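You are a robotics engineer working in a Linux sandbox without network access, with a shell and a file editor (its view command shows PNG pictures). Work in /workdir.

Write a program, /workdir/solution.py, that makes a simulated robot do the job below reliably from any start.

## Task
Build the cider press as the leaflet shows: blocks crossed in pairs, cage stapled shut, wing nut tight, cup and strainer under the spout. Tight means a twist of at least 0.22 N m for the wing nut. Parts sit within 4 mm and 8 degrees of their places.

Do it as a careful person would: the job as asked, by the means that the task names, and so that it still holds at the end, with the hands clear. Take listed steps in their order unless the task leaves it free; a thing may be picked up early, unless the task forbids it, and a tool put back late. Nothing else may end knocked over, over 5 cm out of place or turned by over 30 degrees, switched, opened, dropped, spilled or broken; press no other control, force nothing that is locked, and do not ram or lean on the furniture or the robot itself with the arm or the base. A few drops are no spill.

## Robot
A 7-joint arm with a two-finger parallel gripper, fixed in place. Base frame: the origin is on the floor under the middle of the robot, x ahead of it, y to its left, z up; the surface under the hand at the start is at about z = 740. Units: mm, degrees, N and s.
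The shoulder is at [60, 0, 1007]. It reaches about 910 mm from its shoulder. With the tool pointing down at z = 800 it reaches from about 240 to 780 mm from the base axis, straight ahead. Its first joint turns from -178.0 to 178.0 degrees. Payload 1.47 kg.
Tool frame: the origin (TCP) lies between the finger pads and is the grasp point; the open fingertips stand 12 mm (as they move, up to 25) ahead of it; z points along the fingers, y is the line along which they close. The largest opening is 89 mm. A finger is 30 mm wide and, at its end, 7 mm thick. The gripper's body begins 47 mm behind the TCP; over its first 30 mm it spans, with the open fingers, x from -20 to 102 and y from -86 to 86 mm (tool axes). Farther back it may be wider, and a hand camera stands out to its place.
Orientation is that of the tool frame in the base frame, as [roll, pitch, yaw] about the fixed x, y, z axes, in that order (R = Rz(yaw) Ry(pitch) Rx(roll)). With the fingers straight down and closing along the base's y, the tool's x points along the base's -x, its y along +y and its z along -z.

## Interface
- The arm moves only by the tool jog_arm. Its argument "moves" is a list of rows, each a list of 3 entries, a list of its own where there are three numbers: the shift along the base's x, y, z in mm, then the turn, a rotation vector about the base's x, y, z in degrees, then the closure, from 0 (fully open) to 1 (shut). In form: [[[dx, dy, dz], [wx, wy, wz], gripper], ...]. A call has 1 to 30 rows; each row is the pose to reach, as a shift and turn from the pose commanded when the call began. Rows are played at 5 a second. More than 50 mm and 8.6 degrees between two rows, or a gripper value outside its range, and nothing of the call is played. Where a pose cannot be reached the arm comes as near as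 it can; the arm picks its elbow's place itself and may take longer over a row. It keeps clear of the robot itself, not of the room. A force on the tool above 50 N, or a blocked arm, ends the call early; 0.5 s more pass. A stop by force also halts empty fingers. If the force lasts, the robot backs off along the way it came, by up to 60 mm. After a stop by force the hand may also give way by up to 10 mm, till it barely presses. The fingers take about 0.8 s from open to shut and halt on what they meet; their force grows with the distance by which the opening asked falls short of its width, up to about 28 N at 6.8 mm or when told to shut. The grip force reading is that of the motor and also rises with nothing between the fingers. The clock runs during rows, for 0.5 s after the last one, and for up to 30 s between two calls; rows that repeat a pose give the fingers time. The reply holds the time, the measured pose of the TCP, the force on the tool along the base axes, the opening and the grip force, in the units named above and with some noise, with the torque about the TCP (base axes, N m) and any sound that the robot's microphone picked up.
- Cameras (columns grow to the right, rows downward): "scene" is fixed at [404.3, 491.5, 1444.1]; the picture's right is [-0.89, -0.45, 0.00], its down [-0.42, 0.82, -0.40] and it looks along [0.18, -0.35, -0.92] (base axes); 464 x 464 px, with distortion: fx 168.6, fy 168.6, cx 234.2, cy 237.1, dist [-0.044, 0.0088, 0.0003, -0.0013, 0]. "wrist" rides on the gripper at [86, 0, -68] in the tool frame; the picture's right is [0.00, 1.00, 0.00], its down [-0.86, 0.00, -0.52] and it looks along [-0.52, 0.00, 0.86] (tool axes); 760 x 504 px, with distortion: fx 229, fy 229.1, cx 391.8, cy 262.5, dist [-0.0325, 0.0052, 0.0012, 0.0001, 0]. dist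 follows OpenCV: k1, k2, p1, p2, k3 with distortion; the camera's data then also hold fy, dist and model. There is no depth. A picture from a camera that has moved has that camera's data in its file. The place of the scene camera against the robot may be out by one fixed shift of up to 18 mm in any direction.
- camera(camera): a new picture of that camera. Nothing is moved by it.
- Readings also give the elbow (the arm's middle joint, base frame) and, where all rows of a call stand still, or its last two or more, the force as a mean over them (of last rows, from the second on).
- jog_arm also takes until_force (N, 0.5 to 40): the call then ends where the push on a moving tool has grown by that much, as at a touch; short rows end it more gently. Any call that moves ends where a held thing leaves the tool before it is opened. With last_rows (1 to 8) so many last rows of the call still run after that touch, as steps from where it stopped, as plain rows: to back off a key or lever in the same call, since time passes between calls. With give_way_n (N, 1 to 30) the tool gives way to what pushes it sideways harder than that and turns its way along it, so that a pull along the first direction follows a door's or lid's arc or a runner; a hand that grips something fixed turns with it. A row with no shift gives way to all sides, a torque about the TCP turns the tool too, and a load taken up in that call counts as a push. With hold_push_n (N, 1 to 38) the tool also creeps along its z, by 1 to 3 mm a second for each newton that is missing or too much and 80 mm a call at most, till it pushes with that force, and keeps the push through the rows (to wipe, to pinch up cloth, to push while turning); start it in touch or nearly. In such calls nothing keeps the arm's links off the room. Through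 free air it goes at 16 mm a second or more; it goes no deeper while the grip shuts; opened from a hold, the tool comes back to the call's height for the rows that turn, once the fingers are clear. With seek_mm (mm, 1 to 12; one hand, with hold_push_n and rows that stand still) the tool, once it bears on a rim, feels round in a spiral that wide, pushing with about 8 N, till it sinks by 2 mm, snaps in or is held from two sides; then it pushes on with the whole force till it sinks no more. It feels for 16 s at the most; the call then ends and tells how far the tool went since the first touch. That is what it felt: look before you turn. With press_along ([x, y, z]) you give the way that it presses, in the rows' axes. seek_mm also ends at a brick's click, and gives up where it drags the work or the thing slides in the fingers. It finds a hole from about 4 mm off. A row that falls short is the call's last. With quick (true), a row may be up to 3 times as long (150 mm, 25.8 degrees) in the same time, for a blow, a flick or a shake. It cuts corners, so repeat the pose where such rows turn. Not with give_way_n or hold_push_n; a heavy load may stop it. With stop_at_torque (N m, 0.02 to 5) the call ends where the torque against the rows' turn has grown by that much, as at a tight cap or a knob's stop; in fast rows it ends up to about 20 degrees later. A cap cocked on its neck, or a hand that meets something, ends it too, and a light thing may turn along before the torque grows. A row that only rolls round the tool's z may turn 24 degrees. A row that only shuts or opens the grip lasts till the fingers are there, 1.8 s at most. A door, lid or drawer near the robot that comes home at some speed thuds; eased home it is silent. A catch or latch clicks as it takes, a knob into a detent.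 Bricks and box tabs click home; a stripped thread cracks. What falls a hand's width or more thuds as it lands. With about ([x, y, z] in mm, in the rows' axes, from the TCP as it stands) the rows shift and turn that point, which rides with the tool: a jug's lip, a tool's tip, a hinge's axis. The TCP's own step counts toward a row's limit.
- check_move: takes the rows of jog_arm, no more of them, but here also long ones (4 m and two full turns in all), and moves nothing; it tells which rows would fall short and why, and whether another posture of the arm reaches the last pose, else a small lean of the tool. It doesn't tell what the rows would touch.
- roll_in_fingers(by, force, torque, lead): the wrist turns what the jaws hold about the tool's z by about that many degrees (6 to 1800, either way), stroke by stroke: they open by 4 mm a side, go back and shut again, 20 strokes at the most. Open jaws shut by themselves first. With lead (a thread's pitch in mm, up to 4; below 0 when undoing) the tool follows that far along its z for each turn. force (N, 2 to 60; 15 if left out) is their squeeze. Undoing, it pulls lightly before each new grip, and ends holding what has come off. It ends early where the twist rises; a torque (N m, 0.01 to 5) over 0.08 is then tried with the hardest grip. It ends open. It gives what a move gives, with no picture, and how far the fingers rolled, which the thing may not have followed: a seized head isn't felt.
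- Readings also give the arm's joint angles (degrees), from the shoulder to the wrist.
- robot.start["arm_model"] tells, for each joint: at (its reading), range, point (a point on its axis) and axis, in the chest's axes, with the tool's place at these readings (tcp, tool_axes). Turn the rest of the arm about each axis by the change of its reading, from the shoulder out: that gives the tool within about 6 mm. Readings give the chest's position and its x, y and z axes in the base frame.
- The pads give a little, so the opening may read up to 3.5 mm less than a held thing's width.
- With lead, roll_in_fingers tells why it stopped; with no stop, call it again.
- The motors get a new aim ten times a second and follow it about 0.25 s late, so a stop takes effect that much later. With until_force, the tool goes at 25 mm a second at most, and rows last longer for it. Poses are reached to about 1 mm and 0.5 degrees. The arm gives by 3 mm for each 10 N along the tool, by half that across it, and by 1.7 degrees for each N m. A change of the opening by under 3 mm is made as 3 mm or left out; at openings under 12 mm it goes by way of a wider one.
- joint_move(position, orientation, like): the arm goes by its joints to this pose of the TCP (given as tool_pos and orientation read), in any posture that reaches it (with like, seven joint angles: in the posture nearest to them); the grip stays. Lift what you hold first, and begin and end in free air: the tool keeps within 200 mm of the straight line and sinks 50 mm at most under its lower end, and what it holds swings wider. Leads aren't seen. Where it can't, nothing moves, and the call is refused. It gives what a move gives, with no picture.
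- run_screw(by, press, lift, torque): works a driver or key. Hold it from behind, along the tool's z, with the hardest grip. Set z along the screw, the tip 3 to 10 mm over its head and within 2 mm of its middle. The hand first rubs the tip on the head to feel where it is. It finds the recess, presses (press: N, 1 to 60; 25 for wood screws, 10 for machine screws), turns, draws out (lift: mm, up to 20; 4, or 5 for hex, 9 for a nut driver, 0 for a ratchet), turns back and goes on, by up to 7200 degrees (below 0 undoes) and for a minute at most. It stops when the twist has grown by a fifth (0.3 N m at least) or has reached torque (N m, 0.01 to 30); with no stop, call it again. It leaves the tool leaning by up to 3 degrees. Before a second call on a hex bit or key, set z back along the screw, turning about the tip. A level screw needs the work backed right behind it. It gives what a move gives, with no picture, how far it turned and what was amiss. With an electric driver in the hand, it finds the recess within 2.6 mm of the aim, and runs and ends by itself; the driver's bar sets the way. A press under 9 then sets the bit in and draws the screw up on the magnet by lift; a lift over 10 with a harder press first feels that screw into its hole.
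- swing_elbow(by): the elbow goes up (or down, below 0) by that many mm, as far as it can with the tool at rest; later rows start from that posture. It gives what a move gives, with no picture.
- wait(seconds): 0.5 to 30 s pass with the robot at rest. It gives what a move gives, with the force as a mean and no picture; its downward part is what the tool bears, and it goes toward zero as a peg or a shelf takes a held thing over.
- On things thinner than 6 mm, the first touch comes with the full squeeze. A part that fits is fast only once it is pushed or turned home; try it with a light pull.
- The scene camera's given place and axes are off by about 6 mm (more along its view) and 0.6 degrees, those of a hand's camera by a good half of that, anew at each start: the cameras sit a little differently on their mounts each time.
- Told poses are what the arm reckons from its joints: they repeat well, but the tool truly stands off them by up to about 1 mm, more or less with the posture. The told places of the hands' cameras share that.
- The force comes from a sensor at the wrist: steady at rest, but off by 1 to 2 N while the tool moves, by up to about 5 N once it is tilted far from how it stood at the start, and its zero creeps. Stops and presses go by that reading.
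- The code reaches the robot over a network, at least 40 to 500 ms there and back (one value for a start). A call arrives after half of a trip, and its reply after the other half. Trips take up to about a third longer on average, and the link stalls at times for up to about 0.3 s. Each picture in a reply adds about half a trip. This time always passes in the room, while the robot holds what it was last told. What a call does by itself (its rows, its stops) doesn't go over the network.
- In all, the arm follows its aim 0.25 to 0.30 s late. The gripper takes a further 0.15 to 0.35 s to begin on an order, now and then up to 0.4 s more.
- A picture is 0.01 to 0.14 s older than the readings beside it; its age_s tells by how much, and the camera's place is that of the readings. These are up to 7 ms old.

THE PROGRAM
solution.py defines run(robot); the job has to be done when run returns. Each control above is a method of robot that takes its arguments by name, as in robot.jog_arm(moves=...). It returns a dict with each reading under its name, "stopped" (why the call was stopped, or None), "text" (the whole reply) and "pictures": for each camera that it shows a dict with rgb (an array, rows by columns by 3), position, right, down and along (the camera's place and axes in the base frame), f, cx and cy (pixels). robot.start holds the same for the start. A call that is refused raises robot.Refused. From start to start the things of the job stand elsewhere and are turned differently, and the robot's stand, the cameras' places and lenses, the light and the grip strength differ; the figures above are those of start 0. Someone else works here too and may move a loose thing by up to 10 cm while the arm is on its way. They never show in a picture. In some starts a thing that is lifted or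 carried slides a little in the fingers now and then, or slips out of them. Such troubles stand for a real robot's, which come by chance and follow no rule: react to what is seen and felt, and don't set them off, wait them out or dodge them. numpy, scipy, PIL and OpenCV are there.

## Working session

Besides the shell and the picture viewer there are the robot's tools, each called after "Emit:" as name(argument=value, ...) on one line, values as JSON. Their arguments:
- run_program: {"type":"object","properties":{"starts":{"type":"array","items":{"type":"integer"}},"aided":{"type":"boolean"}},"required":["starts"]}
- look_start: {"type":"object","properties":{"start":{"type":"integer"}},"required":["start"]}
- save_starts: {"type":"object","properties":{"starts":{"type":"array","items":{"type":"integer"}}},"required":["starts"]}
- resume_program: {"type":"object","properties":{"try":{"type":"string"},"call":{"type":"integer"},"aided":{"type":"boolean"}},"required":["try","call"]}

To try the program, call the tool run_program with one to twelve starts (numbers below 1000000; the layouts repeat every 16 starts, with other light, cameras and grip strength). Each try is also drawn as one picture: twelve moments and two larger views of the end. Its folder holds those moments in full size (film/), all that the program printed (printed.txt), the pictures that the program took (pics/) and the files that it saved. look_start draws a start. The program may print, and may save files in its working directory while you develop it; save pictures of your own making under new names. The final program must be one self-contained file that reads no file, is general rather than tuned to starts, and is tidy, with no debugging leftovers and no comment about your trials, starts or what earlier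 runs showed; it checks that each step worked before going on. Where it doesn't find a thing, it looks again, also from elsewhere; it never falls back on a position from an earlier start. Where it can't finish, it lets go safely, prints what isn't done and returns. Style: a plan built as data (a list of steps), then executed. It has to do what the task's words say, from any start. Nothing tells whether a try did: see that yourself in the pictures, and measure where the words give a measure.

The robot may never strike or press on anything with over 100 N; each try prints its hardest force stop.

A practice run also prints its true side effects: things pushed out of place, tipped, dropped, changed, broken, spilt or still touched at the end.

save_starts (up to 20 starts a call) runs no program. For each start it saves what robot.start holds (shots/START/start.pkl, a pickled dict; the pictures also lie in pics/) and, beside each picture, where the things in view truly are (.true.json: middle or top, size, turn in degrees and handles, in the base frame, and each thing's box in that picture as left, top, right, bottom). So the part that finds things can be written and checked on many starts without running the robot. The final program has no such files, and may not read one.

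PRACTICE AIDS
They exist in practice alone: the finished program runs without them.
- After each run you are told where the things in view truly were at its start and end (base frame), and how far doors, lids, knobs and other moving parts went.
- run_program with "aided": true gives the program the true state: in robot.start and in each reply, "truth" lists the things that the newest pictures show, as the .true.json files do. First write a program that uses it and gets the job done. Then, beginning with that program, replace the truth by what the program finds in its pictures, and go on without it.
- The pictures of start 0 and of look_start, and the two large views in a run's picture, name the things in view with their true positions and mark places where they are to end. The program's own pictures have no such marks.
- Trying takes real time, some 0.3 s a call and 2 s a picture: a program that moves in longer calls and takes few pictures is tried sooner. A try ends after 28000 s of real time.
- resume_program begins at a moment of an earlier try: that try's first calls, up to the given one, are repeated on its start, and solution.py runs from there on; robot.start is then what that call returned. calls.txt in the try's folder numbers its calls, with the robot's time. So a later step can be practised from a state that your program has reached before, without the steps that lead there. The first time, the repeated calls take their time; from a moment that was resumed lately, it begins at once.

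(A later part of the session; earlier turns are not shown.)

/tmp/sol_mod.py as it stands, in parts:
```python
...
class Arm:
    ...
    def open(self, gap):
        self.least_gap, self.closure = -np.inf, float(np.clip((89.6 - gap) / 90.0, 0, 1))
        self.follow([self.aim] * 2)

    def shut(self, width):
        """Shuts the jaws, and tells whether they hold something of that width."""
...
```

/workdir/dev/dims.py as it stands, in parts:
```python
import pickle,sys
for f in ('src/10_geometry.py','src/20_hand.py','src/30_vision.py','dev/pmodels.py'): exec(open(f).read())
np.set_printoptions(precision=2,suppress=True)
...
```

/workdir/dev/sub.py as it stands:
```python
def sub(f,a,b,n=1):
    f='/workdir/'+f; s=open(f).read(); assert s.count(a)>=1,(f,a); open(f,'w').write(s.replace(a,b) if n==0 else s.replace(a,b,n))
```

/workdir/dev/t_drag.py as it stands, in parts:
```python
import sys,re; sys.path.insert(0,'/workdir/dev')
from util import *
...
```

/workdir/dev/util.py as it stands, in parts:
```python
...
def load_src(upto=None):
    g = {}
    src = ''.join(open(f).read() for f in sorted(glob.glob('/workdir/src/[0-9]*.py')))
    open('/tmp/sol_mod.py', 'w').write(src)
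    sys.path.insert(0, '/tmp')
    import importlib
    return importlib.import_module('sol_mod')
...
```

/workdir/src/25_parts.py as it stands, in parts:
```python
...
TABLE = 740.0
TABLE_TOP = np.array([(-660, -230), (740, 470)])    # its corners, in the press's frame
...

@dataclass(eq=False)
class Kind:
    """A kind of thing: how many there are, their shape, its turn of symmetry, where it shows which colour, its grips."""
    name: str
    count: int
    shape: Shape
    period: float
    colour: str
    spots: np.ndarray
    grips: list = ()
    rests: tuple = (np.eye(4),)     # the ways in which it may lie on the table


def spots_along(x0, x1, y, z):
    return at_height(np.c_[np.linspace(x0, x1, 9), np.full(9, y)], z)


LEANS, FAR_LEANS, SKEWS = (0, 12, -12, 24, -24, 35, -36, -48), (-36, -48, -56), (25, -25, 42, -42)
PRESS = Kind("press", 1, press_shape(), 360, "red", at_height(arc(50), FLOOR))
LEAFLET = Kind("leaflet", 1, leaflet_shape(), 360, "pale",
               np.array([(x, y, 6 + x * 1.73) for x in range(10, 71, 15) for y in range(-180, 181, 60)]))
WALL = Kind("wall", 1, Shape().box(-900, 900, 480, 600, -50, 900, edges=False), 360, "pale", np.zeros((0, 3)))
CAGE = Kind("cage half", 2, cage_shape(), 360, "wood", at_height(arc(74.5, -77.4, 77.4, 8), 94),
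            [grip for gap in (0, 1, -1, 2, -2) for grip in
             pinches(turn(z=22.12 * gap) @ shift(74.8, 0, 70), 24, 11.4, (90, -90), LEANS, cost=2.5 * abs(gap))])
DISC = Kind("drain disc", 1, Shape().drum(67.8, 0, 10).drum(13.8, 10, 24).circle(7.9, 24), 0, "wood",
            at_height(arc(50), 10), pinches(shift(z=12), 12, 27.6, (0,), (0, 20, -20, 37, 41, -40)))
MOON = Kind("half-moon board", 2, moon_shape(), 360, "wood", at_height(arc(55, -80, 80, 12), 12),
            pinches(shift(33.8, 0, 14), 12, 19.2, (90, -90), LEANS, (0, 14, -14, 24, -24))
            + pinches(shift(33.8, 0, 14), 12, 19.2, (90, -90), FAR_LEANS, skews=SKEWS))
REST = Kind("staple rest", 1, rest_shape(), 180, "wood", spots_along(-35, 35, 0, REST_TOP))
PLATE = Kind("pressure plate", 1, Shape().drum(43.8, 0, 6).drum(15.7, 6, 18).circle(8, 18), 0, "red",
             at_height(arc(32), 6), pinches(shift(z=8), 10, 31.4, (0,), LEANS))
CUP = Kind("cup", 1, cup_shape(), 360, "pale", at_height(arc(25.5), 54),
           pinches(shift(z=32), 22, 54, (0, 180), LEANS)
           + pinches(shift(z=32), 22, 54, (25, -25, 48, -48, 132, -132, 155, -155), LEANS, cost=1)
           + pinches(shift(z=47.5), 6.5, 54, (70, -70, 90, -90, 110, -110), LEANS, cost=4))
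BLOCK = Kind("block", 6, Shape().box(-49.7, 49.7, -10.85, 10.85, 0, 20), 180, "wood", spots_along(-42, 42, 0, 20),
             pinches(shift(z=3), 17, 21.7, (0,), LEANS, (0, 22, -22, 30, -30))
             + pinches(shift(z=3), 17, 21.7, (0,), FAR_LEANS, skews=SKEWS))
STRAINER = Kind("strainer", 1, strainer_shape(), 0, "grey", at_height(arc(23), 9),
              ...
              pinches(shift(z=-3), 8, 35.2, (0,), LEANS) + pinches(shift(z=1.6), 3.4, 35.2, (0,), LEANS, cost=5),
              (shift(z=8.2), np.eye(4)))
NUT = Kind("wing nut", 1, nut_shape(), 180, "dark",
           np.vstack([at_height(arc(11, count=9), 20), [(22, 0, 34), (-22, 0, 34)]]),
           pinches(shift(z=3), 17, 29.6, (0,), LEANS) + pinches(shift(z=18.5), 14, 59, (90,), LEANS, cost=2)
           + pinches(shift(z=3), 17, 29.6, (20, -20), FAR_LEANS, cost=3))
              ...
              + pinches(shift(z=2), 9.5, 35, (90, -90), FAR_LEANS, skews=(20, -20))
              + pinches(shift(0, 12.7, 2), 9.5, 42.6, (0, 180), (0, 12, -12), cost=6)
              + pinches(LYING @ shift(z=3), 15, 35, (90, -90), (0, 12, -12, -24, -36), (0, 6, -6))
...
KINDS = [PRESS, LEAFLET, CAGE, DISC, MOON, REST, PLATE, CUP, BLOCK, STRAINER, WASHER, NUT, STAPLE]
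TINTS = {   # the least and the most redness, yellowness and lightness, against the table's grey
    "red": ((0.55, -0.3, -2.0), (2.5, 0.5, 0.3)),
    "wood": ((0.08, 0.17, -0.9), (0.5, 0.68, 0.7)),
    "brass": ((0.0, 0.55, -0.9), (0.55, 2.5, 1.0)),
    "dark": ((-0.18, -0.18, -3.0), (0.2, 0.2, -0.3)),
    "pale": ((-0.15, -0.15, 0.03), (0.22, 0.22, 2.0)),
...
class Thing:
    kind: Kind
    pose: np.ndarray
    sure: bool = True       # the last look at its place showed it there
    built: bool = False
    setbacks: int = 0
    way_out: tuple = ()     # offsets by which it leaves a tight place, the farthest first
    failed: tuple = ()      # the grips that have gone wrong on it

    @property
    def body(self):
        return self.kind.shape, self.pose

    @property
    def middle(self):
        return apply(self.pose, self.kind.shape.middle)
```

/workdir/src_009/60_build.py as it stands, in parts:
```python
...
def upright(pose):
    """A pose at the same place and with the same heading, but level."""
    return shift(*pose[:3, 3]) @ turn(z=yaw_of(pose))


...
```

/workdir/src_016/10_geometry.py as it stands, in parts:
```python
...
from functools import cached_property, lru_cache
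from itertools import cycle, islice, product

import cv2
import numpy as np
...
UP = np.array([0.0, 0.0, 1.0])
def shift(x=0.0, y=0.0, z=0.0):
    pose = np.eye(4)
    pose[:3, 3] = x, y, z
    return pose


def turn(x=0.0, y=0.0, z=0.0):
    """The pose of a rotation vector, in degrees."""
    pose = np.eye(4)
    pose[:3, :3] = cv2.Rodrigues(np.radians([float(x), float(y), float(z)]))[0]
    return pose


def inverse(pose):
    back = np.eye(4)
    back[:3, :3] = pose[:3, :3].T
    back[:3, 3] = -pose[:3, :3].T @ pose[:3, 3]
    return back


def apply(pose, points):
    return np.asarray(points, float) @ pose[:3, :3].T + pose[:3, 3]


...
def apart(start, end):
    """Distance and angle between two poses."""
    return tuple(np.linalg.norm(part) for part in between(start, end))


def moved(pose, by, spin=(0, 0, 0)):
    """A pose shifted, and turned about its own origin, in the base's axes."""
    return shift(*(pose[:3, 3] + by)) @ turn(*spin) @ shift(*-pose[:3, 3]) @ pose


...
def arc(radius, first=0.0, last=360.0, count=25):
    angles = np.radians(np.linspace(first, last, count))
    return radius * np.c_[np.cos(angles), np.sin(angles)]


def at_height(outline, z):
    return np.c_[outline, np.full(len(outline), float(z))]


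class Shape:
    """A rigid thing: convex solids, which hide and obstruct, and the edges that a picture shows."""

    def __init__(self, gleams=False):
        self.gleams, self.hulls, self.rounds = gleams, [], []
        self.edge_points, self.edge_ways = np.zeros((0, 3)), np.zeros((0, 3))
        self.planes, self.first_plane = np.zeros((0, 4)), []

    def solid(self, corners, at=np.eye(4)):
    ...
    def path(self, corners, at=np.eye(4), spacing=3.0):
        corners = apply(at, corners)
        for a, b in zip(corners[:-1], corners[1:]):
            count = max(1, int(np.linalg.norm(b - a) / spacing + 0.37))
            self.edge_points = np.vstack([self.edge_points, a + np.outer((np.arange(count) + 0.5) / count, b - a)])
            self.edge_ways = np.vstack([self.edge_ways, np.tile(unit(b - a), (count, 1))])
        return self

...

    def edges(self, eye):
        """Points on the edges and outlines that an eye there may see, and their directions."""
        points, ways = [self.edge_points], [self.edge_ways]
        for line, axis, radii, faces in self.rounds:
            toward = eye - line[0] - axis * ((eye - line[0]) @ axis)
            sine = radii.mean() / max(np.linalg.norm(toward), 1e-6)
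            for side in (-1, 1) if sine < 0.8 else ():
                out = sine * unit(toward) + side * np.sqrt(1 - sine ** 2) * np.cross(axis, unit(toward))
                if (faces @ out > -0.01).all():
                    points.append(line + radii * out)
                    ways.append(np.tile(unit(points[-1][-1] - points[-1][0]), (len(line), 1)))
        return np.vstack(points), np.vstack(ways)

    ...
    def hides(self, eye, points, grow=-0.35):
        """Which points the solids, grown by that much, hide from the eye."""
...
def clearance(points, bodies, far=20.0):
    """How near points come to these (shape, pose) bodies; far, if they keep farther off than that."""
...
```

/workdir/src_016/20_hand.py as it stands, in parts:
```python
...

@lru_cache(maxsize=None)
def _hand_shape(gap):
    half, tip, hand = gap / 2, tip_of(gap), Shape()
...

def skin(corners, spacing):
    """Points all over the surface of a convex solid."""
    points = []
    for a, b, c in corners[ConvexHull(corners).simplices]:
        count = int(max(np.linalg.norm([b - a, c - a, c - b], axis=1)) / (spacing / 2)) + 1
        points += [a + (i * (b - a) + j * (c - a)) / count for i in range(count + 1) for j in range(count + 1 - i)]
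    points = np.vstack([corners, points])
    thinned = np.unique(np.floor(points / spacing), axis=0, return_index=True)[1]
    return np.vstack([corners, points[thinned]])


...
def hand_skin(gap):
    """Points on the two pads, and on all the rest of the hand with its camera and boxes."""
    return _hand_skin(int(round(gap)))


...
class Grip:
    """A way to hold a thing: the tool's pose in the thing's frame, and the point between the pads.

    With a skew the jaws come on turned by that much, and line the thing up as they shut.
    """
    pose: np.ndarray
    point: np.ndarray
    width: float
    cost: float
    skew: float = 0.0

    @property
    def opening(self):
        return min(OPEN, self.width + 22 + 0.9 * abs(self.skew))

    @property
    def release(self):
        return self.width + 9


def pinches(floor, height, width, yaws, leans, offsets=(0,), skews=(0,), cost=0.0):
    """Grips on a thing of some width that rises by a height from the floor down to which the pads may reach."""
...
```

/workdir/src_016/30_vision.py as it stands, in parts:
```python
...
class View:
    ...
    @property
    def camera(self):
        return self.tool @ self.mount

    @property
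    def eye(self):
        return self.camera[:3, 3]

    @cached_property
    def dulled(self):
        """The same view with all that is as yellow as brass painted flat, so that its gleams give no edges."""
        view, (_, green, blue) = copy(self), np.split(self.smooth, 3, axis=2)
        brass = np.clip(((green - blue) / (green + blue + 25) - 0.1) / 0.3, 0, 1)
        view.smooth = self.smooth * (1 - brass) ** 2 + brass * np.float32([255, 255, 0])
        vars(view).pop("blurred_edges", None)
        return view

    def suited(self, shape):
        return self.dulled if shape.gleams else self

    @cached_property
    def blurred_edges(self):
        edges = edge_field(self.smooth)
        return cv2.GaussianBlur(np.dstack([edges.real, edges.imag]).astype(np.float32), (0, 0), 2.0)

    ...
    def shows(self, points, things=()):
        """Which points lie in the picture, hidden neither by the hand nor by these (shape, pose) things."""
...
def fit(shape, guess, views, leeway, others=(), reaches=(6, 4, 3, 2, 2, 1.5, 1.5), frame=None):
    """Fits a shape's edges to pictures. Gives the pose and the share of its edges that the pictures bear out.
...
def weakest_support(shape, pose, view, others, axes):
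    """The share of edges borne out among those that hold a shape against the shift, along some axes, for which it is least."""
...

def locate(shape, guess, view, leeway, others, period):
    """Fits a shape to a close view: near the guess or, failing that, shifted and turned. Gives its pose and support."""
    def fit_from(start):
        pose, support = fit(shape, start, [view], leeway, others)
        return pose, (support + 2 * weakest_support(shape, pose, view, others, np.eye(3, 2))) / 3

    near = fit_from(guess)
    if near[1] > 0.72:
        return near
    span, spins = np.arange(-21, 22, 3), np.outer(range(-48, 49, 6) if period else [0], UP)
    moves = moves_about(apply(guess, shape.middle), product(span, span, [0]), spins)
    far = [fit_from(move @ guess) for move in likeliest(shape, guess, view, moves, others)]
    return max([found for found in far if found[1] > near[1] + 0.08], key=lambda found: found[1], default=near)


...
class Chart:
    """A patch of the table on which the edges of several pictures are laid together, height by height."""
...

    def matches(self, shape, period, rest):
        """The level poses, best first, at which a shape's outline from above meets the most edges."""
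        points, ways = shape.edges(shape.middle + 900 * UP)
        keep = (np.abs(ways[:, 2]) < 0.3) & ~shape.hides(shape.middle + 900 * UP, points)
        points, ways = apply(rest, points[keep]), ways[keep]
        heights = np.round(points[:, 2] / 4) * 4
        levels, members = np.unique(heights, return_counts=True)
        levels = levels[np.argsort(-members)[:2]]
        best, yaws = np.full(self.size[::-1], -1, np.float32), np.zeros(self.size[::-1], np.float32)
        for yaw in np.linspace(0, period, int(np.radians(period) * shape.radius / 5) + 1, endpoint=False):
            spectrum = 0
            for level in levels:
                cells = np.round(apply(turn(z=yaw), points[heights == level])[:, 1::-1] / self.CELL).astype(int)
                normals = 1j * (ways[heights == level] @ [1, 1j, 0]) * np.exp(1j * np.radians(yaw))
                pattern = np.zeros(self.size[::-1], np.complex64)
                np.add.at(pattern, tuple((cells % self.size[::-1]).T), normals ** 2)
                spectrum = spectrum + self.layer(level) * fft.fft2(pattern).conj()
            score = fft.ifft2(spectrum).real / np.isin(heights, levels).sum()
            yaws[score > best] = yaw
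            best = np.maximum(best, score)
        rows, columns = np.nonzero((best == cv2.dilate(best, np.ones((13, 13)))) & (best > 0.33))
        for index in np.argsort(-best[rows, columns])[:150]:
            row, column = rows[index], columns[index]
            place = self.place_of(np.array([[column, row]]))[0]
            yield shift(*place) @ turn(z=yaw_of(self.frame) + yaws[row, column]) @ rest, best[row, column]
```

```bash
cd /workdir; cat > /tmp/ed1.py <<'E'
import sys; sys.path.insert(0,'/workdir/dev')
from sub import sub
G,H,P,V='src/10_geometry.py','src/20_hand.py','src/25_parts.py','src/30_vision.py'
s=open('/workdir/'+H).read(); a=s.index('def skin('); b=s.index('@lru_cache(maxsize=None)\ndef _hand_skin'); skin=s[a:b]
open('/workdir/'+H,'w').write(s[:a]+s[b:])
sub(G,'class Shape:',skin+'class Shape:')
sub(G,'''    def edges(self, eye):''','''    @cached_property
    def skin(self):
        return np.vstack([skin(hull, 9.0) for hull in self.hulls])

    def laid(self, pose):
        """The pose, turned like this one, in which the shape lies on z = 0 with its middle over the origin."""
        return shift(*-apply(pose, self.middle)[:2], -apply(pose, self.corners)[:, 2].min()) @ pose

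    def edges(self, eye):''')
sub(H,'''    With a skew the jaws come on turned by that much, and line the thing up as they shut.
''','''    With a skew the jaws come on turned by that much, and line the thing up as they shut.
    For an axial grip they have to come and go along the fingers.
''')
sub(H,'''    skew: float = 0.0
''','''    skew: float = 0.0
    axial: bool = False
''')
s=open('/workdir/'+P).read()
a=s.index('@dataclass(eq=False)\nclass Kind'); b=s.index('def spots_along')
s=s[:a]+'''@dataclass(eq=False)
class Stance:
    """A way to lie on the table, and the stance to which a thing is turned next on its way back upright."""
    pose: np.ndarray
    period: float
    spots: np.ndarray
    grips: list
    then: "Stance" = None


@dataclass(eq=False)
class Kind:
    """A kind of thing: how many there are, their shape, its turn of symmetry, where it shows which colour, its grips."""
    name: str
    count: int
    shape: Shape
    period: float
    colour: str
    spots: np.ndarray
    grips: list = ()
    heights: tuple = (0.0,)     # above the table, at which it may be found

    def __post_init__(self):
        self.stances = [Stance(self.shape.laid(shift()), self.period, self.spots, self.grips)]

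    def may_topple(self, rotation, period, spots, grips, then=None):
        """Adds a stance, with those of the grips at which the hand keeps clear of the thing itself."""
        def fits(grip):
            hand = np.vstack(hand_skin(grip.release))
            return all(clearance(apply(grip.pose, hand - back * UP), [(self.shape, shift())], 1) >= 1 for back in (0, 12))
        grips = [replace(grip, axial=True) for grip in grips if fits(grip)]
        self.stances.append(Stance(self.shape.laid(rotation), period, spots, grips, then or self.stances[0]))
        return self.stances[-1]

    def stance_at(self, pose):
        return max(self.stances, key=lambda stance: stance.pose[2, :3] @ pose[2, :3])

    def spots_at(self, pose):
        return apply(pose, self.stance_at(pose).spots)


'''+s[b:]
s=s.replace('''              (shift(z=8.2), np.eye(4)))''','''              (8.2, 0.0))''')
s=s.replace('''pinches(shift(z=3), 17, 21.7, (0,), LEANS,''','''pinches(shift(z=3), 17, 22, (0,), LEANS,''').replace('pinches(shift(z=3), 17, 21.7, (0,), FAR','pinches(shift(z=3), 17, 22, (0,), FAR')
s=s.replace('''42.6, (0, 180), (0, 12, -12), cost=6)''','''42.6, (0, 180), (0, 6, -6, 12, -12, 20, -20), cost=6)''')
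s=s.replace('''@dataclass(eq=False)
class Thing:''','''
def add_toppled_stances():
    """A toppled thing is taken with the hand leaning far to one side, and set up with it leaning to the other."""
    leans, on_side = (0, -20, -45, -50, -55, 35), turn(x=90)

    spots = at_height(arc(74.5, -55, 55, 6), 47)
    grips = [grip for side in (1, -1) for grip in
             pinches(turn(z=side * 77.4) @ shift(74.8, 0, 42) @ turn(x=-side * 90) @ shift(z=-8), 19, 9, (90, -90),
                     (0, 20, -20, 38, -38, 48, -48))
             + pinches(turn(z=side * 66.4) @ shift(74.8, 0, 75), 19, 11, (90, -90), (42, -42, -52), cost=1)
             + pinches(turn(z=side * 55.3) @ shift(74.8, 0, 75), 19, 10, (90, -90), (42, -42, -52), cost=2)]
    on_its_back = CAGE.may_topple(turn(y=90), 360, spots, grips)
    CAGE.may_topple(turn(y=-90), 360, spots, grips)
    CAGE.may_topple(turn(x=180), 360, at_height(spots[:, :2], 0), grips, on_its_back)

    NUT.may_topple(on_side, 360, at_height(arc(8), 10),
                   pinches(shift(0, -12.3, 26) @ inverse(on_side), 10, 58, (90, -90), leans))

    for handle in (-31, 211):
        rotation = on_side @ turn(z=handle)
        CUP.may_topple(rotation, 360, at_height(arc(15), 25),
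                       pinches(shift(z=35) @ inverse(rotation) @ shift(z=-8), 14, 54, (90, -90), leans))

    spots = spots_along(-42, 42, 0, 10)
    on_end = BLOCK.may_topple(turn(y=-90), 180, spots, pinches(shift(25, 0, 3), 17, 22, (180,), (-45, -50, -55))
                              + pinches(shift(35, 0, 10) @ turn(y=90), 14, 22, (0,), (0, -20)))
    BLOCK.may_topple(on_side, 180, spots, pinches(shift(25, -8, 10) @ inverse(on_side), 18, 20, (180,), leans), on_end)


add_toppled_stances()


@dataclass(eq=False)
class Thing:''')
s=s.replace('''    failed: tuple = ()      # the grips that have gone wrong on it
''','''    failed: tuple = ()      # the grips that have gone wrong on it
    fallen: bool = False    # it is missing, and may lie in any stance and on top of others
    haunts: tuple = ()      # where it was last taken from and bound for: poses, each with its way out
''')
s=s.replace('''        return apply(self.pose, self.kind.shape.middle)
''','''        return apply(self.pose, self.kind.shape.middle)

    @property
    def stance(self):
        return self.kind.stance_at(self.pose)
''')
open('/workdir/'+P,'w').write(s)

sub(V,'''def locate(shape, guess, view, leeway, others, period):
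    """Fits a shape to a close view: near the guess or, failing that, shifted and turned. Gives its pose and support."""''',
'''def locate(shape, guess, view, leeway, others, period, lead=0.08):
    """Fits a shape to a close view near a guess, or farther off if that leads by so much. Gives its pose and support."""''')
sub(V,'if near[1] > 0.72:','if near[1] > 0.8 - lead:')
sub(V,'near[1] + 0.08]','near[1] + lead]')
sub(V,'''    def matches(self, shape, period, rest):
        """The level poses, best first, at which a shape's outline from above meets the most edges."""
        points, ways = shape.edges(shape.middle + 900 * UP)
        keep = (np.abs(ways[:, 2]) < 0.3) & ~shape.hides(shape.middle + 900 * UP, points)
        points, ways = apply(rest, points[keep]), ways[keep]
''','''    def matches(self, shape, period, lying, level_count):
        """The spots and headings, best first, at which the outline from above of a shape lying so meets most edges."""
        eye = shape.middle + 900 * lying[2, :3]
        points, ways = shape.edges(eye)
        keep = (np.abs(ways @ lying[2, :3]) < 0.3) & ~shape.hides(eye, points)
        points, ways = apply(lying, points[keep]), ways[keep] @ lying[:3, :3].T
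''')
sub(V,'np.argsort(-members)[:2]','np.argsort(-members)[:level_count]')
sub(V,'yaws[row, column]) @ rest, best','yaws[row, column]), best')
E
python3 /tmp/ed1.py; cat > src/35_scene.py <<'E'


class Scene:
    """What is known of the things on the table."""

    def __init__(self):
        self.things, self.frame = [], None

    def on_table(self, points, margin=0.0):
        """Which points lie over the table, that far inside its edges."""
        local = apply(inverse(self.frame), points)[..., :2]
        return ((local > TABLE_TOP[0] + margin) & (local < TABLE_TOP[1] - margin)).all(-1)

    def of(self, kind):
        return [thing for thing in self.things if thing.kind is kind]

    def bodies(self, but=None):
        return [thing.body for thing in self.things if thing is not but]

    def screens(self, but=None):
        """The bodies that are tall enough to hide others."""
        return [thing.body for thing in self.things if thing is not but and thing.sure and thing.kind is not WALL
                and (thing.built or thing.kind.shape.half[2] > 25)]

    def best_views(self, kind, pose, views, but=None):
        """The three nearest views that show most of a thing."""
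        spots, screens = kind.spots_at(pose), self.screens(but)
        views = sorted(views, key=lambda view: np.linalg.norm(view.eye - pose[:3, 3]))
        return [view for view in views if view.shows(spots, screens).mean() > 0.6][:3]

    def may_be(self, kind, pose, fallen=False):
        """Whether such a thing could be there: on the table and clear of the others; only a fallen one may lie on them."""
        if kind is PRESS:
            return True
        spots, bodies = kind.spots_at(pose), [thing.body for thing in self.things if thing.sure]
        if kind is LEAFLET and not (self.on_table(pose[:3, 3], 60) and pose[:3, 0] @ self.frame[:3, 1] > 0):
            return False
        if not fallen:
            spots = np.vstack([spots, at_height(spots[:, :2], TABLE + 4)])
        return self.on_table(pose[:3, 3]) and np.median([clearance(part, bodies) for part in (
            spots[:, None] if fallen else [spots])]) > 0.5

    def try_guess(self, kind, guess, views, fallen):
        """How well the views show such a thing near a guess, and at what pose; 0 where the colour is wrong."""
        views = self.best_views(kind, guess, views) if self.may_be(kind, guess, fallen) else []
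        if not views:
            return 0.0, guess
        tint = np.median([view.tint(kind.spots_at(guess)) for view in views], 0)
        if (tint < TINTS[kind.colour][0]).any() or (tint > TINTS[kind.colour][1]).any():
            return 0.0, guess
        pose, support = fit(kind.shape, guess, views, (5, 5, 0.5, 0.1, 0.1, 5), self.screens(), (4, 3, 2, 2, 1.5))
        if fallen and support < 0.75:
            tilted, share = fit(kind.shape, guess, views, (6, 6, 8, 8, 8, 6), self.screens(), (6, 5, 4, 3, 3, 2, 2, 1.5))
            if share - 0.06 > support and apply(tilted, kind.shape.corners)[:, 2].min() > TABLE - 4:
                return share - 0.06, tilted
        return support, pose

    def candidates(self, kind, lying, chart, least, fallen):
        """The poses at which a chart's pictures may show such a thing lying so, each with its merit."""
        stance = kind.stance_at(lying)
        for spot, score in chart.matches(kind.shape, stance.period, lying, 5 if stance.then else 2):
            guesses = [spot @ turn(z=angle) @ lying for angle in ((0, 180) if stance.period > 180 else (0,))]
            support, pose = max((self.try_guess(kind, guess, chart.views, fallen) for guess in guesses), key=first)
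            if support + score / 2 > least:
                yield support + score / 2, pose

    def search(self, views, frame, half_sizes, kinds=KINDS, least=0.8):
        """Looks in a patch of the table for the things whose places aren't known; for fallen ones only in several views."""
        for kind in kinds:
            wanted = kind.count - sum(thing.sure for thing in self.of(kind))
            fallen = any(thing.fallen for thing in self.of(kind))
            if wanted <= 0 or (fallen and len(views) < 2):
                continue
            chart, found = Chart(frame, half_sizes, views, self.screens()), []
            toppled = [stance.pose for stance in kind.stances[1:] if fallen]
            for lying in [shift(z=height) for height in kind.heights] + toppled:
                found += islice(self.candidates(kind, lying, chart, least, fallen), wanted + (3 if fallen else 8))
            for guess, _ in (haunt for thing in self.of(kind) if thing.fallen for haunt in thing.haunts):
                support, pose = self.try_guess(kind, guess, views, True)
                found += [(support + 0.3, pose)] if support + 0.3 > least else []
            for _, pose in sorted(found, key=first, reverse=True):
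                if wanted and self.may_be(kind, pose, fallen):
                    self.enter(kind, pose)
                    wanted -= 1

    def enter(self, kind, pose):
        """Notes a thing that was found: the nearest that had gone missing, or a new one."""
        missing = [thing for thing in self.of(kind) if not thing.sure]
        if missing:
            thing = min(missing, key=lambda thing: apart(thing.pose, pose)[0])
            thing.pose, thing.sure, thing.fallen = pose, True, False
            thing.way_out = next((way_out for haunt, way_out in thing.haunts if apart(haunt, pose)[0] < 6), ())
        else:
            self.things.append(Thing(kind, pose))

    def update(self, view, centre):
        """Checks the loose things round a place against a new picture, and finds those that have been moved."""
        for thing in self.things:
            loose = not (thing.built or thing.fallen) and np.linalg.norm(thing.middle - centre) < 300
            if loose and self.best_views(thing.kind, thing.pose, [view], thing):
                shape, screens = thing.kind.shape, self.screens(thing)
                pose, support = fit(shape, thing.pose, [view], (3, 3, 0.3, 0.1, 0.1, 3), screens, (3, 2, 1.5))
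                support = (2 * support + weakest_support(shape, pose, view, screens, np.eye(3, 2))) / 3
                thing.sure = support > (0.5 if thing.sure else 0.65)
                if thing.sure:
                    thing.pose = pose
        self.search([view], shift(*centre[:2], TABLE), (300, 300), KINDS[2:])
E
python3 - <<'E'
import sys; sys.path.insert(0,'/workdir/dev')
from sub import sub
sub('src/10_geometry.py','''from itertools import cycle, islice, product
''','''from itertools import cycle, islice, product
from operator import itemgetter
''')
sub('src/35_scene.py','key=first','key=itemgetter(0)',0)
E
cat > dev/t_stance.py <<'E'
import sys; sys.path.insert(0,'/workdir/dev')
from util import *
t=time.time(); S=load_src(); print('import',time.time()-t)
el=lambda p:-np.degrees(np.arcsin(p[2,2]))
for k in S.KINDS:
    for i,st in enumerate(k.stances[1:]):
        o=[]
        for g in st.grips:
            a,b=st.pose@g.pose,st.then.pose@g.pose
            lo=lambda p,gap:min(S.apply(p,x)[:,2].min() for x in S.hand_skin(gap))
            if lo(a,g.opening)>1: o.append('%d/%d'%(el(a),lo(a,g.opening))+('>%d/%d'%(el(b),lo(b,g.release)) if lo(b,g.release)>1 else ''))
        print(k.name,st.pose[2,:3].round(1),len(st.grips),*o)
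E
python3 dev/t_stance.py
```

```text
import 1.5137109756469727
cage half [-1.  0.  0.] 52 77/51 66/51 66/51 50/51 50/51>38/1 40/39 40/51>48/20 77/51 66/51>20/20 66/51 50/51>38/21 50/51 40/39>48/20 40/51 37/21>48/74 37/11>48/74 46/21>38/74 33/7>48/74 40/7>38/74 77/51 66/51>20/20 66/51 50/51>38/21 50/51 40/39>48/20 40/51 77/51 66/51 66/51 50/51 50/51>38/1 40/39 40/51>48/20 37/11>48/74 46/21>38/74 37/21>48/74 40/7>38/74 33/7>48/74
cage half [1. 0. 0.] 52 40/7>38/74 33/7>48/74 33/7>48/74 40/7>38/74
cage half [ 0.  0. -1.] 52 19/30>66/52 38/31>50/52 48/30>40/39 38/11>50/52 48/30>40/52 38/11>50/52 48/30>40/52 19/30>66/52 38/31>50/52 48/30>40/39
cup [-0.5  0.9  0. ] 12 90/24 70/23 45/22>45/6 39/21>50/15 35/21>55/15 55/22 90/24 70/23 45/22 40/21 35/21 55/22>35/14
cup [-0.5 -0.9  0. ] 12 90/24 70/23 45/22>45/6 40/21>50/15 35/21>55/15 55/22 90/24 70/23 45/22 40/21 35/21 55/22>35/14
block [1. 0. 0.] 5 45/47>45/2 50/54>40/2 55/54>35/2 90/86 70/85
block [0. 1. 0.] 6 90/4 70/3 45/3>45/47 40/3>50/53 35/3>55/53 55/3
wing nut [0. 1. 0.] 12 90/8 70/7 45/6 40/5>50/6 35/5>55/7 55/6 90/8 70/7 45/6 40/5 35/5 55/6>35/4
```

```bash
cd /workdir && ls && wc -l src/*.py && cat src/10_geometry.py src/20_hand.py
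```

```text
__pycache__
dev
pics
runs
shots
solution.py
src
src_009
src_014
src_016
start0
view
  222 src/10_geometry.py
   87 src/20_hand.py
  259 src/25_parts.py
  336 src/30_vision.py
  107 src/35_scene.py
  190 src/40_arm.py
  252 src/50_plan.py
   37 src/55_steps.py
  412 src/60_build.py
 1902 total
from contextlib import suppress
from copy import copy
from dataclasses import dataclass, field, replace
from functools import cached_property, lru_cache
from itertools import cycle, islice, product
from operator import itemgetter

import cv2
import numpy as np
from scipy import fft, linalg
from scipy.spatial import ConvexHull
from scipy.spatial.transform import Rotation

# ------------------------------------------------------------------ geometry

UP = np.array([0.0, 0.0, 1.0])


def shift(x=0.0, y=0.0, z=0.0):
    pose = np.eye(4)
    pose[:3, 3] = x, y, z
    return pose


def turn(x=0.0, y=0.0, z=0.0):
    """The pose of a rotation vector, in degrees."""
    pose = np.eye(4)
    pose[:3, :3] = cv2.Rodrigues(np.radians([float(x), float(y), float(z)]))[0]
    return pose


def inverse(pose):
    back = np.eye(4)
    back[:3, :3] = pose[:3, :3].T
    back[:3, 3] = -pose[:3, :3].T @ pose[:3, 3]
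    return back


def apply(pose, points):
    return np.asarray(points, float) @ pose[:3, :3].T + pose[:3, 3]


def unit(vectors):
    return vectors / np.maximum(np.linalg.norm(vectors, axis=-1, keepdims=True), 1e-9)


def wrap(degrees):
    return (degrees + 180.0) % 360.0 - 180.0


def yaw_of(pose):
    return np.degrees(np.arctan2(pose[1, 0], pose[0, 0]))


def between(start, end):
    """Shift and rotation vector, in the base's axes, from one pose to another."""
    spin = Rotation.from_matrix(end[:3, :3] @ start[:3, :3].T).as_rotvec(degrees=True)
    return end[:3, 3] - start[:3, 3], spin


def apart(start, end):
    """Distance and angle between two poses."""
    return tuple(np.linalg.norm(part) for part in between(start, end))


def moved(pose, by, spin=(0, 0, 0)):
    """A pose shifted, and turned about its own origin, in the base's axes."""
    return shift(*(pose[:3, 3] + by)) @ turn(*spin) @ shift(*-pose[:3, 3]) @ pose


def spun(pose, angle, about=None):
    """A pose turned about the vertical through a point, or through its origin."""
    about = pose[:3, 3] if about is None else about
    return shift(*about) @ turn(z=angle) @ shift(*-about) @ pose


def level(pose):
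    """A pose at the same place and with the same heading, but level."""
    return shift(*pose[:3, 3]) @ turn(z=yaw_of(pose))


def steps_to(start, end, length, angle):
    """Poses along the straight way, the end included, no more than that length and angle apart."""
    by, spin = between(start, end)
    count = max(1, int(np.ceil(max(np.linalg.norm(by) / length, np.linalg.norm(spin) / angle))))
    return [moved(start, by * share, spin * share) for share in np.arange(1, count + 1) / count]


def arc(radius, first=0.0, last=360.0, count=25):
    angles = np.radians(np.linspace(first, last, count))
    return radius * np.c_[np.cos(angles), np.sin(angles)]


def at_height(outline, z):
    return np.c_[outline, np.full(len(outline), float(z))]


def skin(corners, spacing):
    """Points all over the surface of a convex solid."""
    points = []
    for a, b, c in corners[ConvexHull(corners).simplices]:
        count = int(max(np.linalg.norm([b - a, c - a, c - b], axis=1)) / (spacing / 2)) + 1
        points += [a + (i * (b - a) + j * (c - a)) / count for i in range(count + 1) for j in range(count + 1 - i)]
    points = np.vstack([corners, points])
    thinned = np.unique(np.floor(points / spacing), axis=0, return_index=True)[1]
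    return np.vstack([corners, points[thinned]])


class Shape:
    """A rigid thing: convex solids, which hide and obstruct, and the edges that a picture shows."""

    def __init__(self, gleams=False):
        self.gleams, self.hulls, self.rounds = gleams, [], []
        self.edge_points, self.edge_ways = np.zeros((0, 3)), np.zeros((0, 3))
        self.planes, self.first_plane = np.zeros((0, 4)), []

    def solid(self, corners, at=np.eye(4)):
        corners = apply(at, corners)
        faces = ConvexHull(corners).equations
        faces = faces[np.unique(faces.round(3) + 0.0, axis=0, return_index=True)[1]]
        self.hulls.append(corners)
        self.first_plane.append(len(self.planes))
        self.planes = np.vstack([self.planes, faces])
        self.corners = np.vstack(self.hulls)
        self.middle, self.half = (self.corners.min(0) + self.corners.max(0)) / 2, np.ptp(self.corners, axis=0) / 2
        self.radius = np.linalg.norm(self.corners - self.middle, axis=1).max()
        return self

    def path(self, corners, at=np.eye(4), spacing=3.0):
        corners = apply(at, corners)
        for a, b in zip(corners[:-1], corners[1:]):
            count = max(1, int(np.linalg.norm(b - a) / spacing + 0.37))
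            self.edge_points = np.vstack([self.edge_points, a + np.outer((np.arange(count) + 0.5) / count, b - a)])
            self.edge_ways = np.vstack([self.edge_ways, np.tile(unit(b - a), (count, 1))])
        return self

    def circle(self, radius, z, at=np.eye(4), first=0.0, last=360.0):
        count = max(16, int(np.radians(last - first) * radius / 3.0))
        rim = at_height(arc(radius, first, last, 2 * count + 1)[1::2], z)
        self.edge_points = np.vstack([self.edge_points, apply(at, rim)])
        self.edge_ways = np.vstack([self.edge_ways, unit(np.cross(UP, rim)) @ at[:3, :3].T])
        return self

    def prism(self, outline, z0, z1, at=np.eye(4), edges=True):
        low, high = at_height(outline, z0), at_height(outline, z1)
        if edges:
            for corners in [np.vstack([low, low[:1]]), np.vstack([high, high[:1]]), *zip(low, high)]:
                self.path(corners, at)
        return self.solid(np.vstack([low, high]), at)

    def box(self, x0, x1, y0, y1, z0, z1, at=np.eye(4), edges=True):
        return self.prism([(x0, y0), (x1, y0), (x1, y1), (x0, y1)], z0, z1, at, edges)

    def drum(self, radius, z0, z1, at=np.eye(4), rims=True, sides=True):
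        if rims:
            self.circle(radius, z0, at).circle(radius, z1, at)
        if sides and z1 - z0 > 6:
            self.rod(*apply(at, np.outer((z0 + 1.3, z1 - 1.3), UP)), radius, radius)
        return self.prism(arc(radius, count=13 if radius < 10 else 25)[:-1], z0, z1, at, edges=False)

    def rod(self, a, b, radius_a, radius_b, spacing=2.6, faces=np.zeros((0, 3))):
        """The outline of a round surface from a to b, all round or only between faces with these normals."""
        count = max(2, int(np.linalg.norm(b - a) / spacing))
        shares = (np.arange(count)[:, None] + 0.5) / count
        self.rounds.append((a + shares * (b - a), unit(b - a), radius_a + shares * (radius_b - radius_a), faces))
        return self

    def rounded_box(self, half_sizes, radius, at):
        signs = np.array(list(product((-1, 1), repeat=3)))
        inner = apply(at, signs * (np.array(half_sizes) - radius))
        for a, b in zip(*np.nonzero(np.triu(signs @ signs.T == 1))):
            self.rod(inner[a], inner[b], radius, radius, 1.8, (at[:3, :3] * signs[a]).T[signs[a] == signs[b]])
        ball = radius * unit(np.array(list(product((-1, 0, 1), repeat=3)), float))
        return self.solid((inner[:, None] + ball @ at[:3, :3].T).reshape(-1, 3))

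    @cached_property
    def skin(self):
        return np.vstack([skin(hull, 9.0) for hull in self.hulls])

    def laid(self, pose):
        """The pose, turned like this one, in which the shape lies on z = 0 with its middle over the origin."""
        return shift(*-apply(pose, self.middle)[:2], -apply(pose, self.corners)[:, 2].min()) @ pose

    def edges(self, eye):
        """Points on the edges and outlines that an eye there may see, and their directions."""
        points, ways = [self.edge_points], [self.edge_ways]
        for line, axis, radii, faces in self.rounds:
            toward = eye - line[0] - axis * ((eye - line[0]) @ axis)
            sine = radii.mean() / max(np.linalg.norm(toward), 1e-6)
            for side in (-1, 1) if sine < 0.8 else ():
                out = sine * unit(toward) + side * np.sqrt(1 - sine ** 2) * np.cross(axis, unit(toward))
                if (faces @ out > -0.01).all():
                    points.append(line + radii * out)
                    ways.append(np.tile(unit(points[-1][-1] - points[-1][0]), (len(line), 1)))
        return np.vstack(points), np.vstack(ways)

    def distance(self, points):
        """How far, at least, each point lies outside."""
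        heights = points @ self.planes[:, :3].T + self.planes[:, 3]
        return np.maximum.reduceat(heights, self.first_plane, axis=1).min(1)

    def hides(self, eye, points, grow=-0.35):
        """Which points the solids, grown by that much, hide from the eye."""
        start = points @ self.planes[:, :3].T + self.planes[:, 3] - grow
        rate = unit(eye - points) @ self.planes[:, :3].T
        cross = -start / np.where(np.abs(rate) < 1e-9, 1e-9, rate)
        entering = rate <= -1e-9
        enter = np.maximum.reduceat(np.where(entering, cross, 0.0), self.first_plane, axis=1)
        leave = np.minimum.reduceat(np.where(entering, np.inf, cross), self.first_plane, axis=1)
        leave = np.minimum(leave, np.linalg.norm(eye - points, axis=1)[:, None])
        return (leave > np.maximum(enter, 0.0) + 0.05).any(1)


def clearance(points, bodies, far=20.0):
    """How near points come to these (shape, pose) bodies; far, if they keep farther off than that."""
    least = far
    for shape, pose in bodies:
        local = apply(inverse(pose), points)
        local = local[(np.abs(local - shape.middle) < shape.half + least).all(1)]
        if len(local):
            least = min(least, shape.distance(local).min())
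    return least


# ------------------------------------------------------------------ the hand

OPEN = 88.8
WRIST = 247.0       # how far the wrist lies behind the TCP


def tool_down(yaw, lean=0.0):
    """Fingers down with the camera toward yaw; a lean tips the hand's back toward the camera's side."""
    return turn(z=yaw) @ turn(y=lean) @ turn(x=180)


def tip_of(gap):
    """How far the fingertips stand ahead of the TCP at an opening."""
    return np.sqrt(55.0 ** 2 - (gap / 2 - 9.0) ** 2) - 29.9


def hand_shape(gap):
    """Fingers, linkage and body at an opening, in the tool's frame."""
    return _hand_shape(int(round(gap)))


@lru_cache(maxsize=None)
def _hand_shape(gap):
    half, tip, hand = gap / 2, tip_of(gap), Shape()
    for at in (np.eye(4), turn(z=180)):
        hand.box(-15.5, 15.5, half, half + 7, tip - 39, tip, at, edges=False)
        hand.box(-13, 13, half + 4, half + 12, tip - 44, tip - 11, at, edges=False)
        knuckle = [(half + 33, tip - 58), (half + 33, tip - 68), (half + 5, tip - 50)]
        for rest in ([(half + 5, tip - 36), (half + 17, tip - 38)], [(48, -97), (14, -76)]):
            hand.solid([(x, y, z) for x in (-13, 13) for y, z in knuckle + rest], at)
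    return hand.solid([(x * a, y * b, z) for a in (-1, 1) for b in (-1, 1) for x, y, z in (
        (20, 40, -47), (15, 50, -49), (26, 44, -56), (20, 54, -60), (30, 30, -77), (22, 54, -90),
        (34, 20, -110), (38, 12, -150), (20, 47, -145))])


@lru_cache(maxsize=None)
def _hand_skin(gap):
    rear = Shape().box(-58, -30, -16, 16, -123, -85, edges=False)
    rear.solid([(x, y, z) for y in (-22, 22) for x, z in ((104, -56), (120, -84), (112, -102), (84, -106), (66, -78))])
    rear.solid([(x, y, z) for y in (-10, 10) for x, z in ((76, -86), (86, -100), (30, -132), (30, -112))])
    rear.drum(39, -190, -150).box(-11, 11, -56, -30, -184, -162, edges=False)
    hulls = _hand_shape(gap).hulls
    pads, links = hulls[0:8:4], hulls[1:4] + hulls[5:]
    return (np.vstack([skin(hull, 5.0) for hull in pads]),
            np.vstack([skin(hull, 9.0) for hull in links + rear.hulls]))


def hand_skin(gap):
    """Points on the two pads, and on all the rest of the hand with its camera and boxes."""
    return _hand_skin(int(round(gap)))


@dataclass(eq=False)
class Grip:
    """A way to hold a thing: the tool's pose in the thing's frame, and the point between the pads.

    With a skew the jaws come on turned by that much, and line the thing up as they shut.
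    For an axial grip they have to come and go along the fingers.
    """
    pose: np.ndarray
    point: np.ndarray
    width: float
    cost: float
    skew: float = 0.0
    axial: bool = False

    @property
    def opening(self):
        return min(OPEN, self.width + 22 + 0.9 * abs(self.skew))

    @property
    def release(self):
        return self.width + 9


def pinches(floor, height, width, yaws, leans, offsets=(0,), skews=(0,), cost=0.0):
    """Grips on a thing of some width that rises by a height from the floor down to which the pads may reach."""
    pad = np.array([(x, 0, tip_of(width) - z) for x in np.linspace(-15, 15, 31) for z in range(38)])
    grips = []
    for yaw, lean, offset, skew in product(yaws, leans, offsets, skews):
        across, _, up = apply(tool_down(0, lean), pad).T
        at = floor @ turn(z=yaw) @ shift(offset)
        pose = at @ shift(-across[up < up.min() + height].mean(), 0, -up.min()) @ tool_down(0, lean)
        grips.append(Grip(pose, at[:3, 3], width, cost + (lean / 30) ** 2 + (offset / 30) ** 2 + abs(skew) / 8, skew))
    return grips
```

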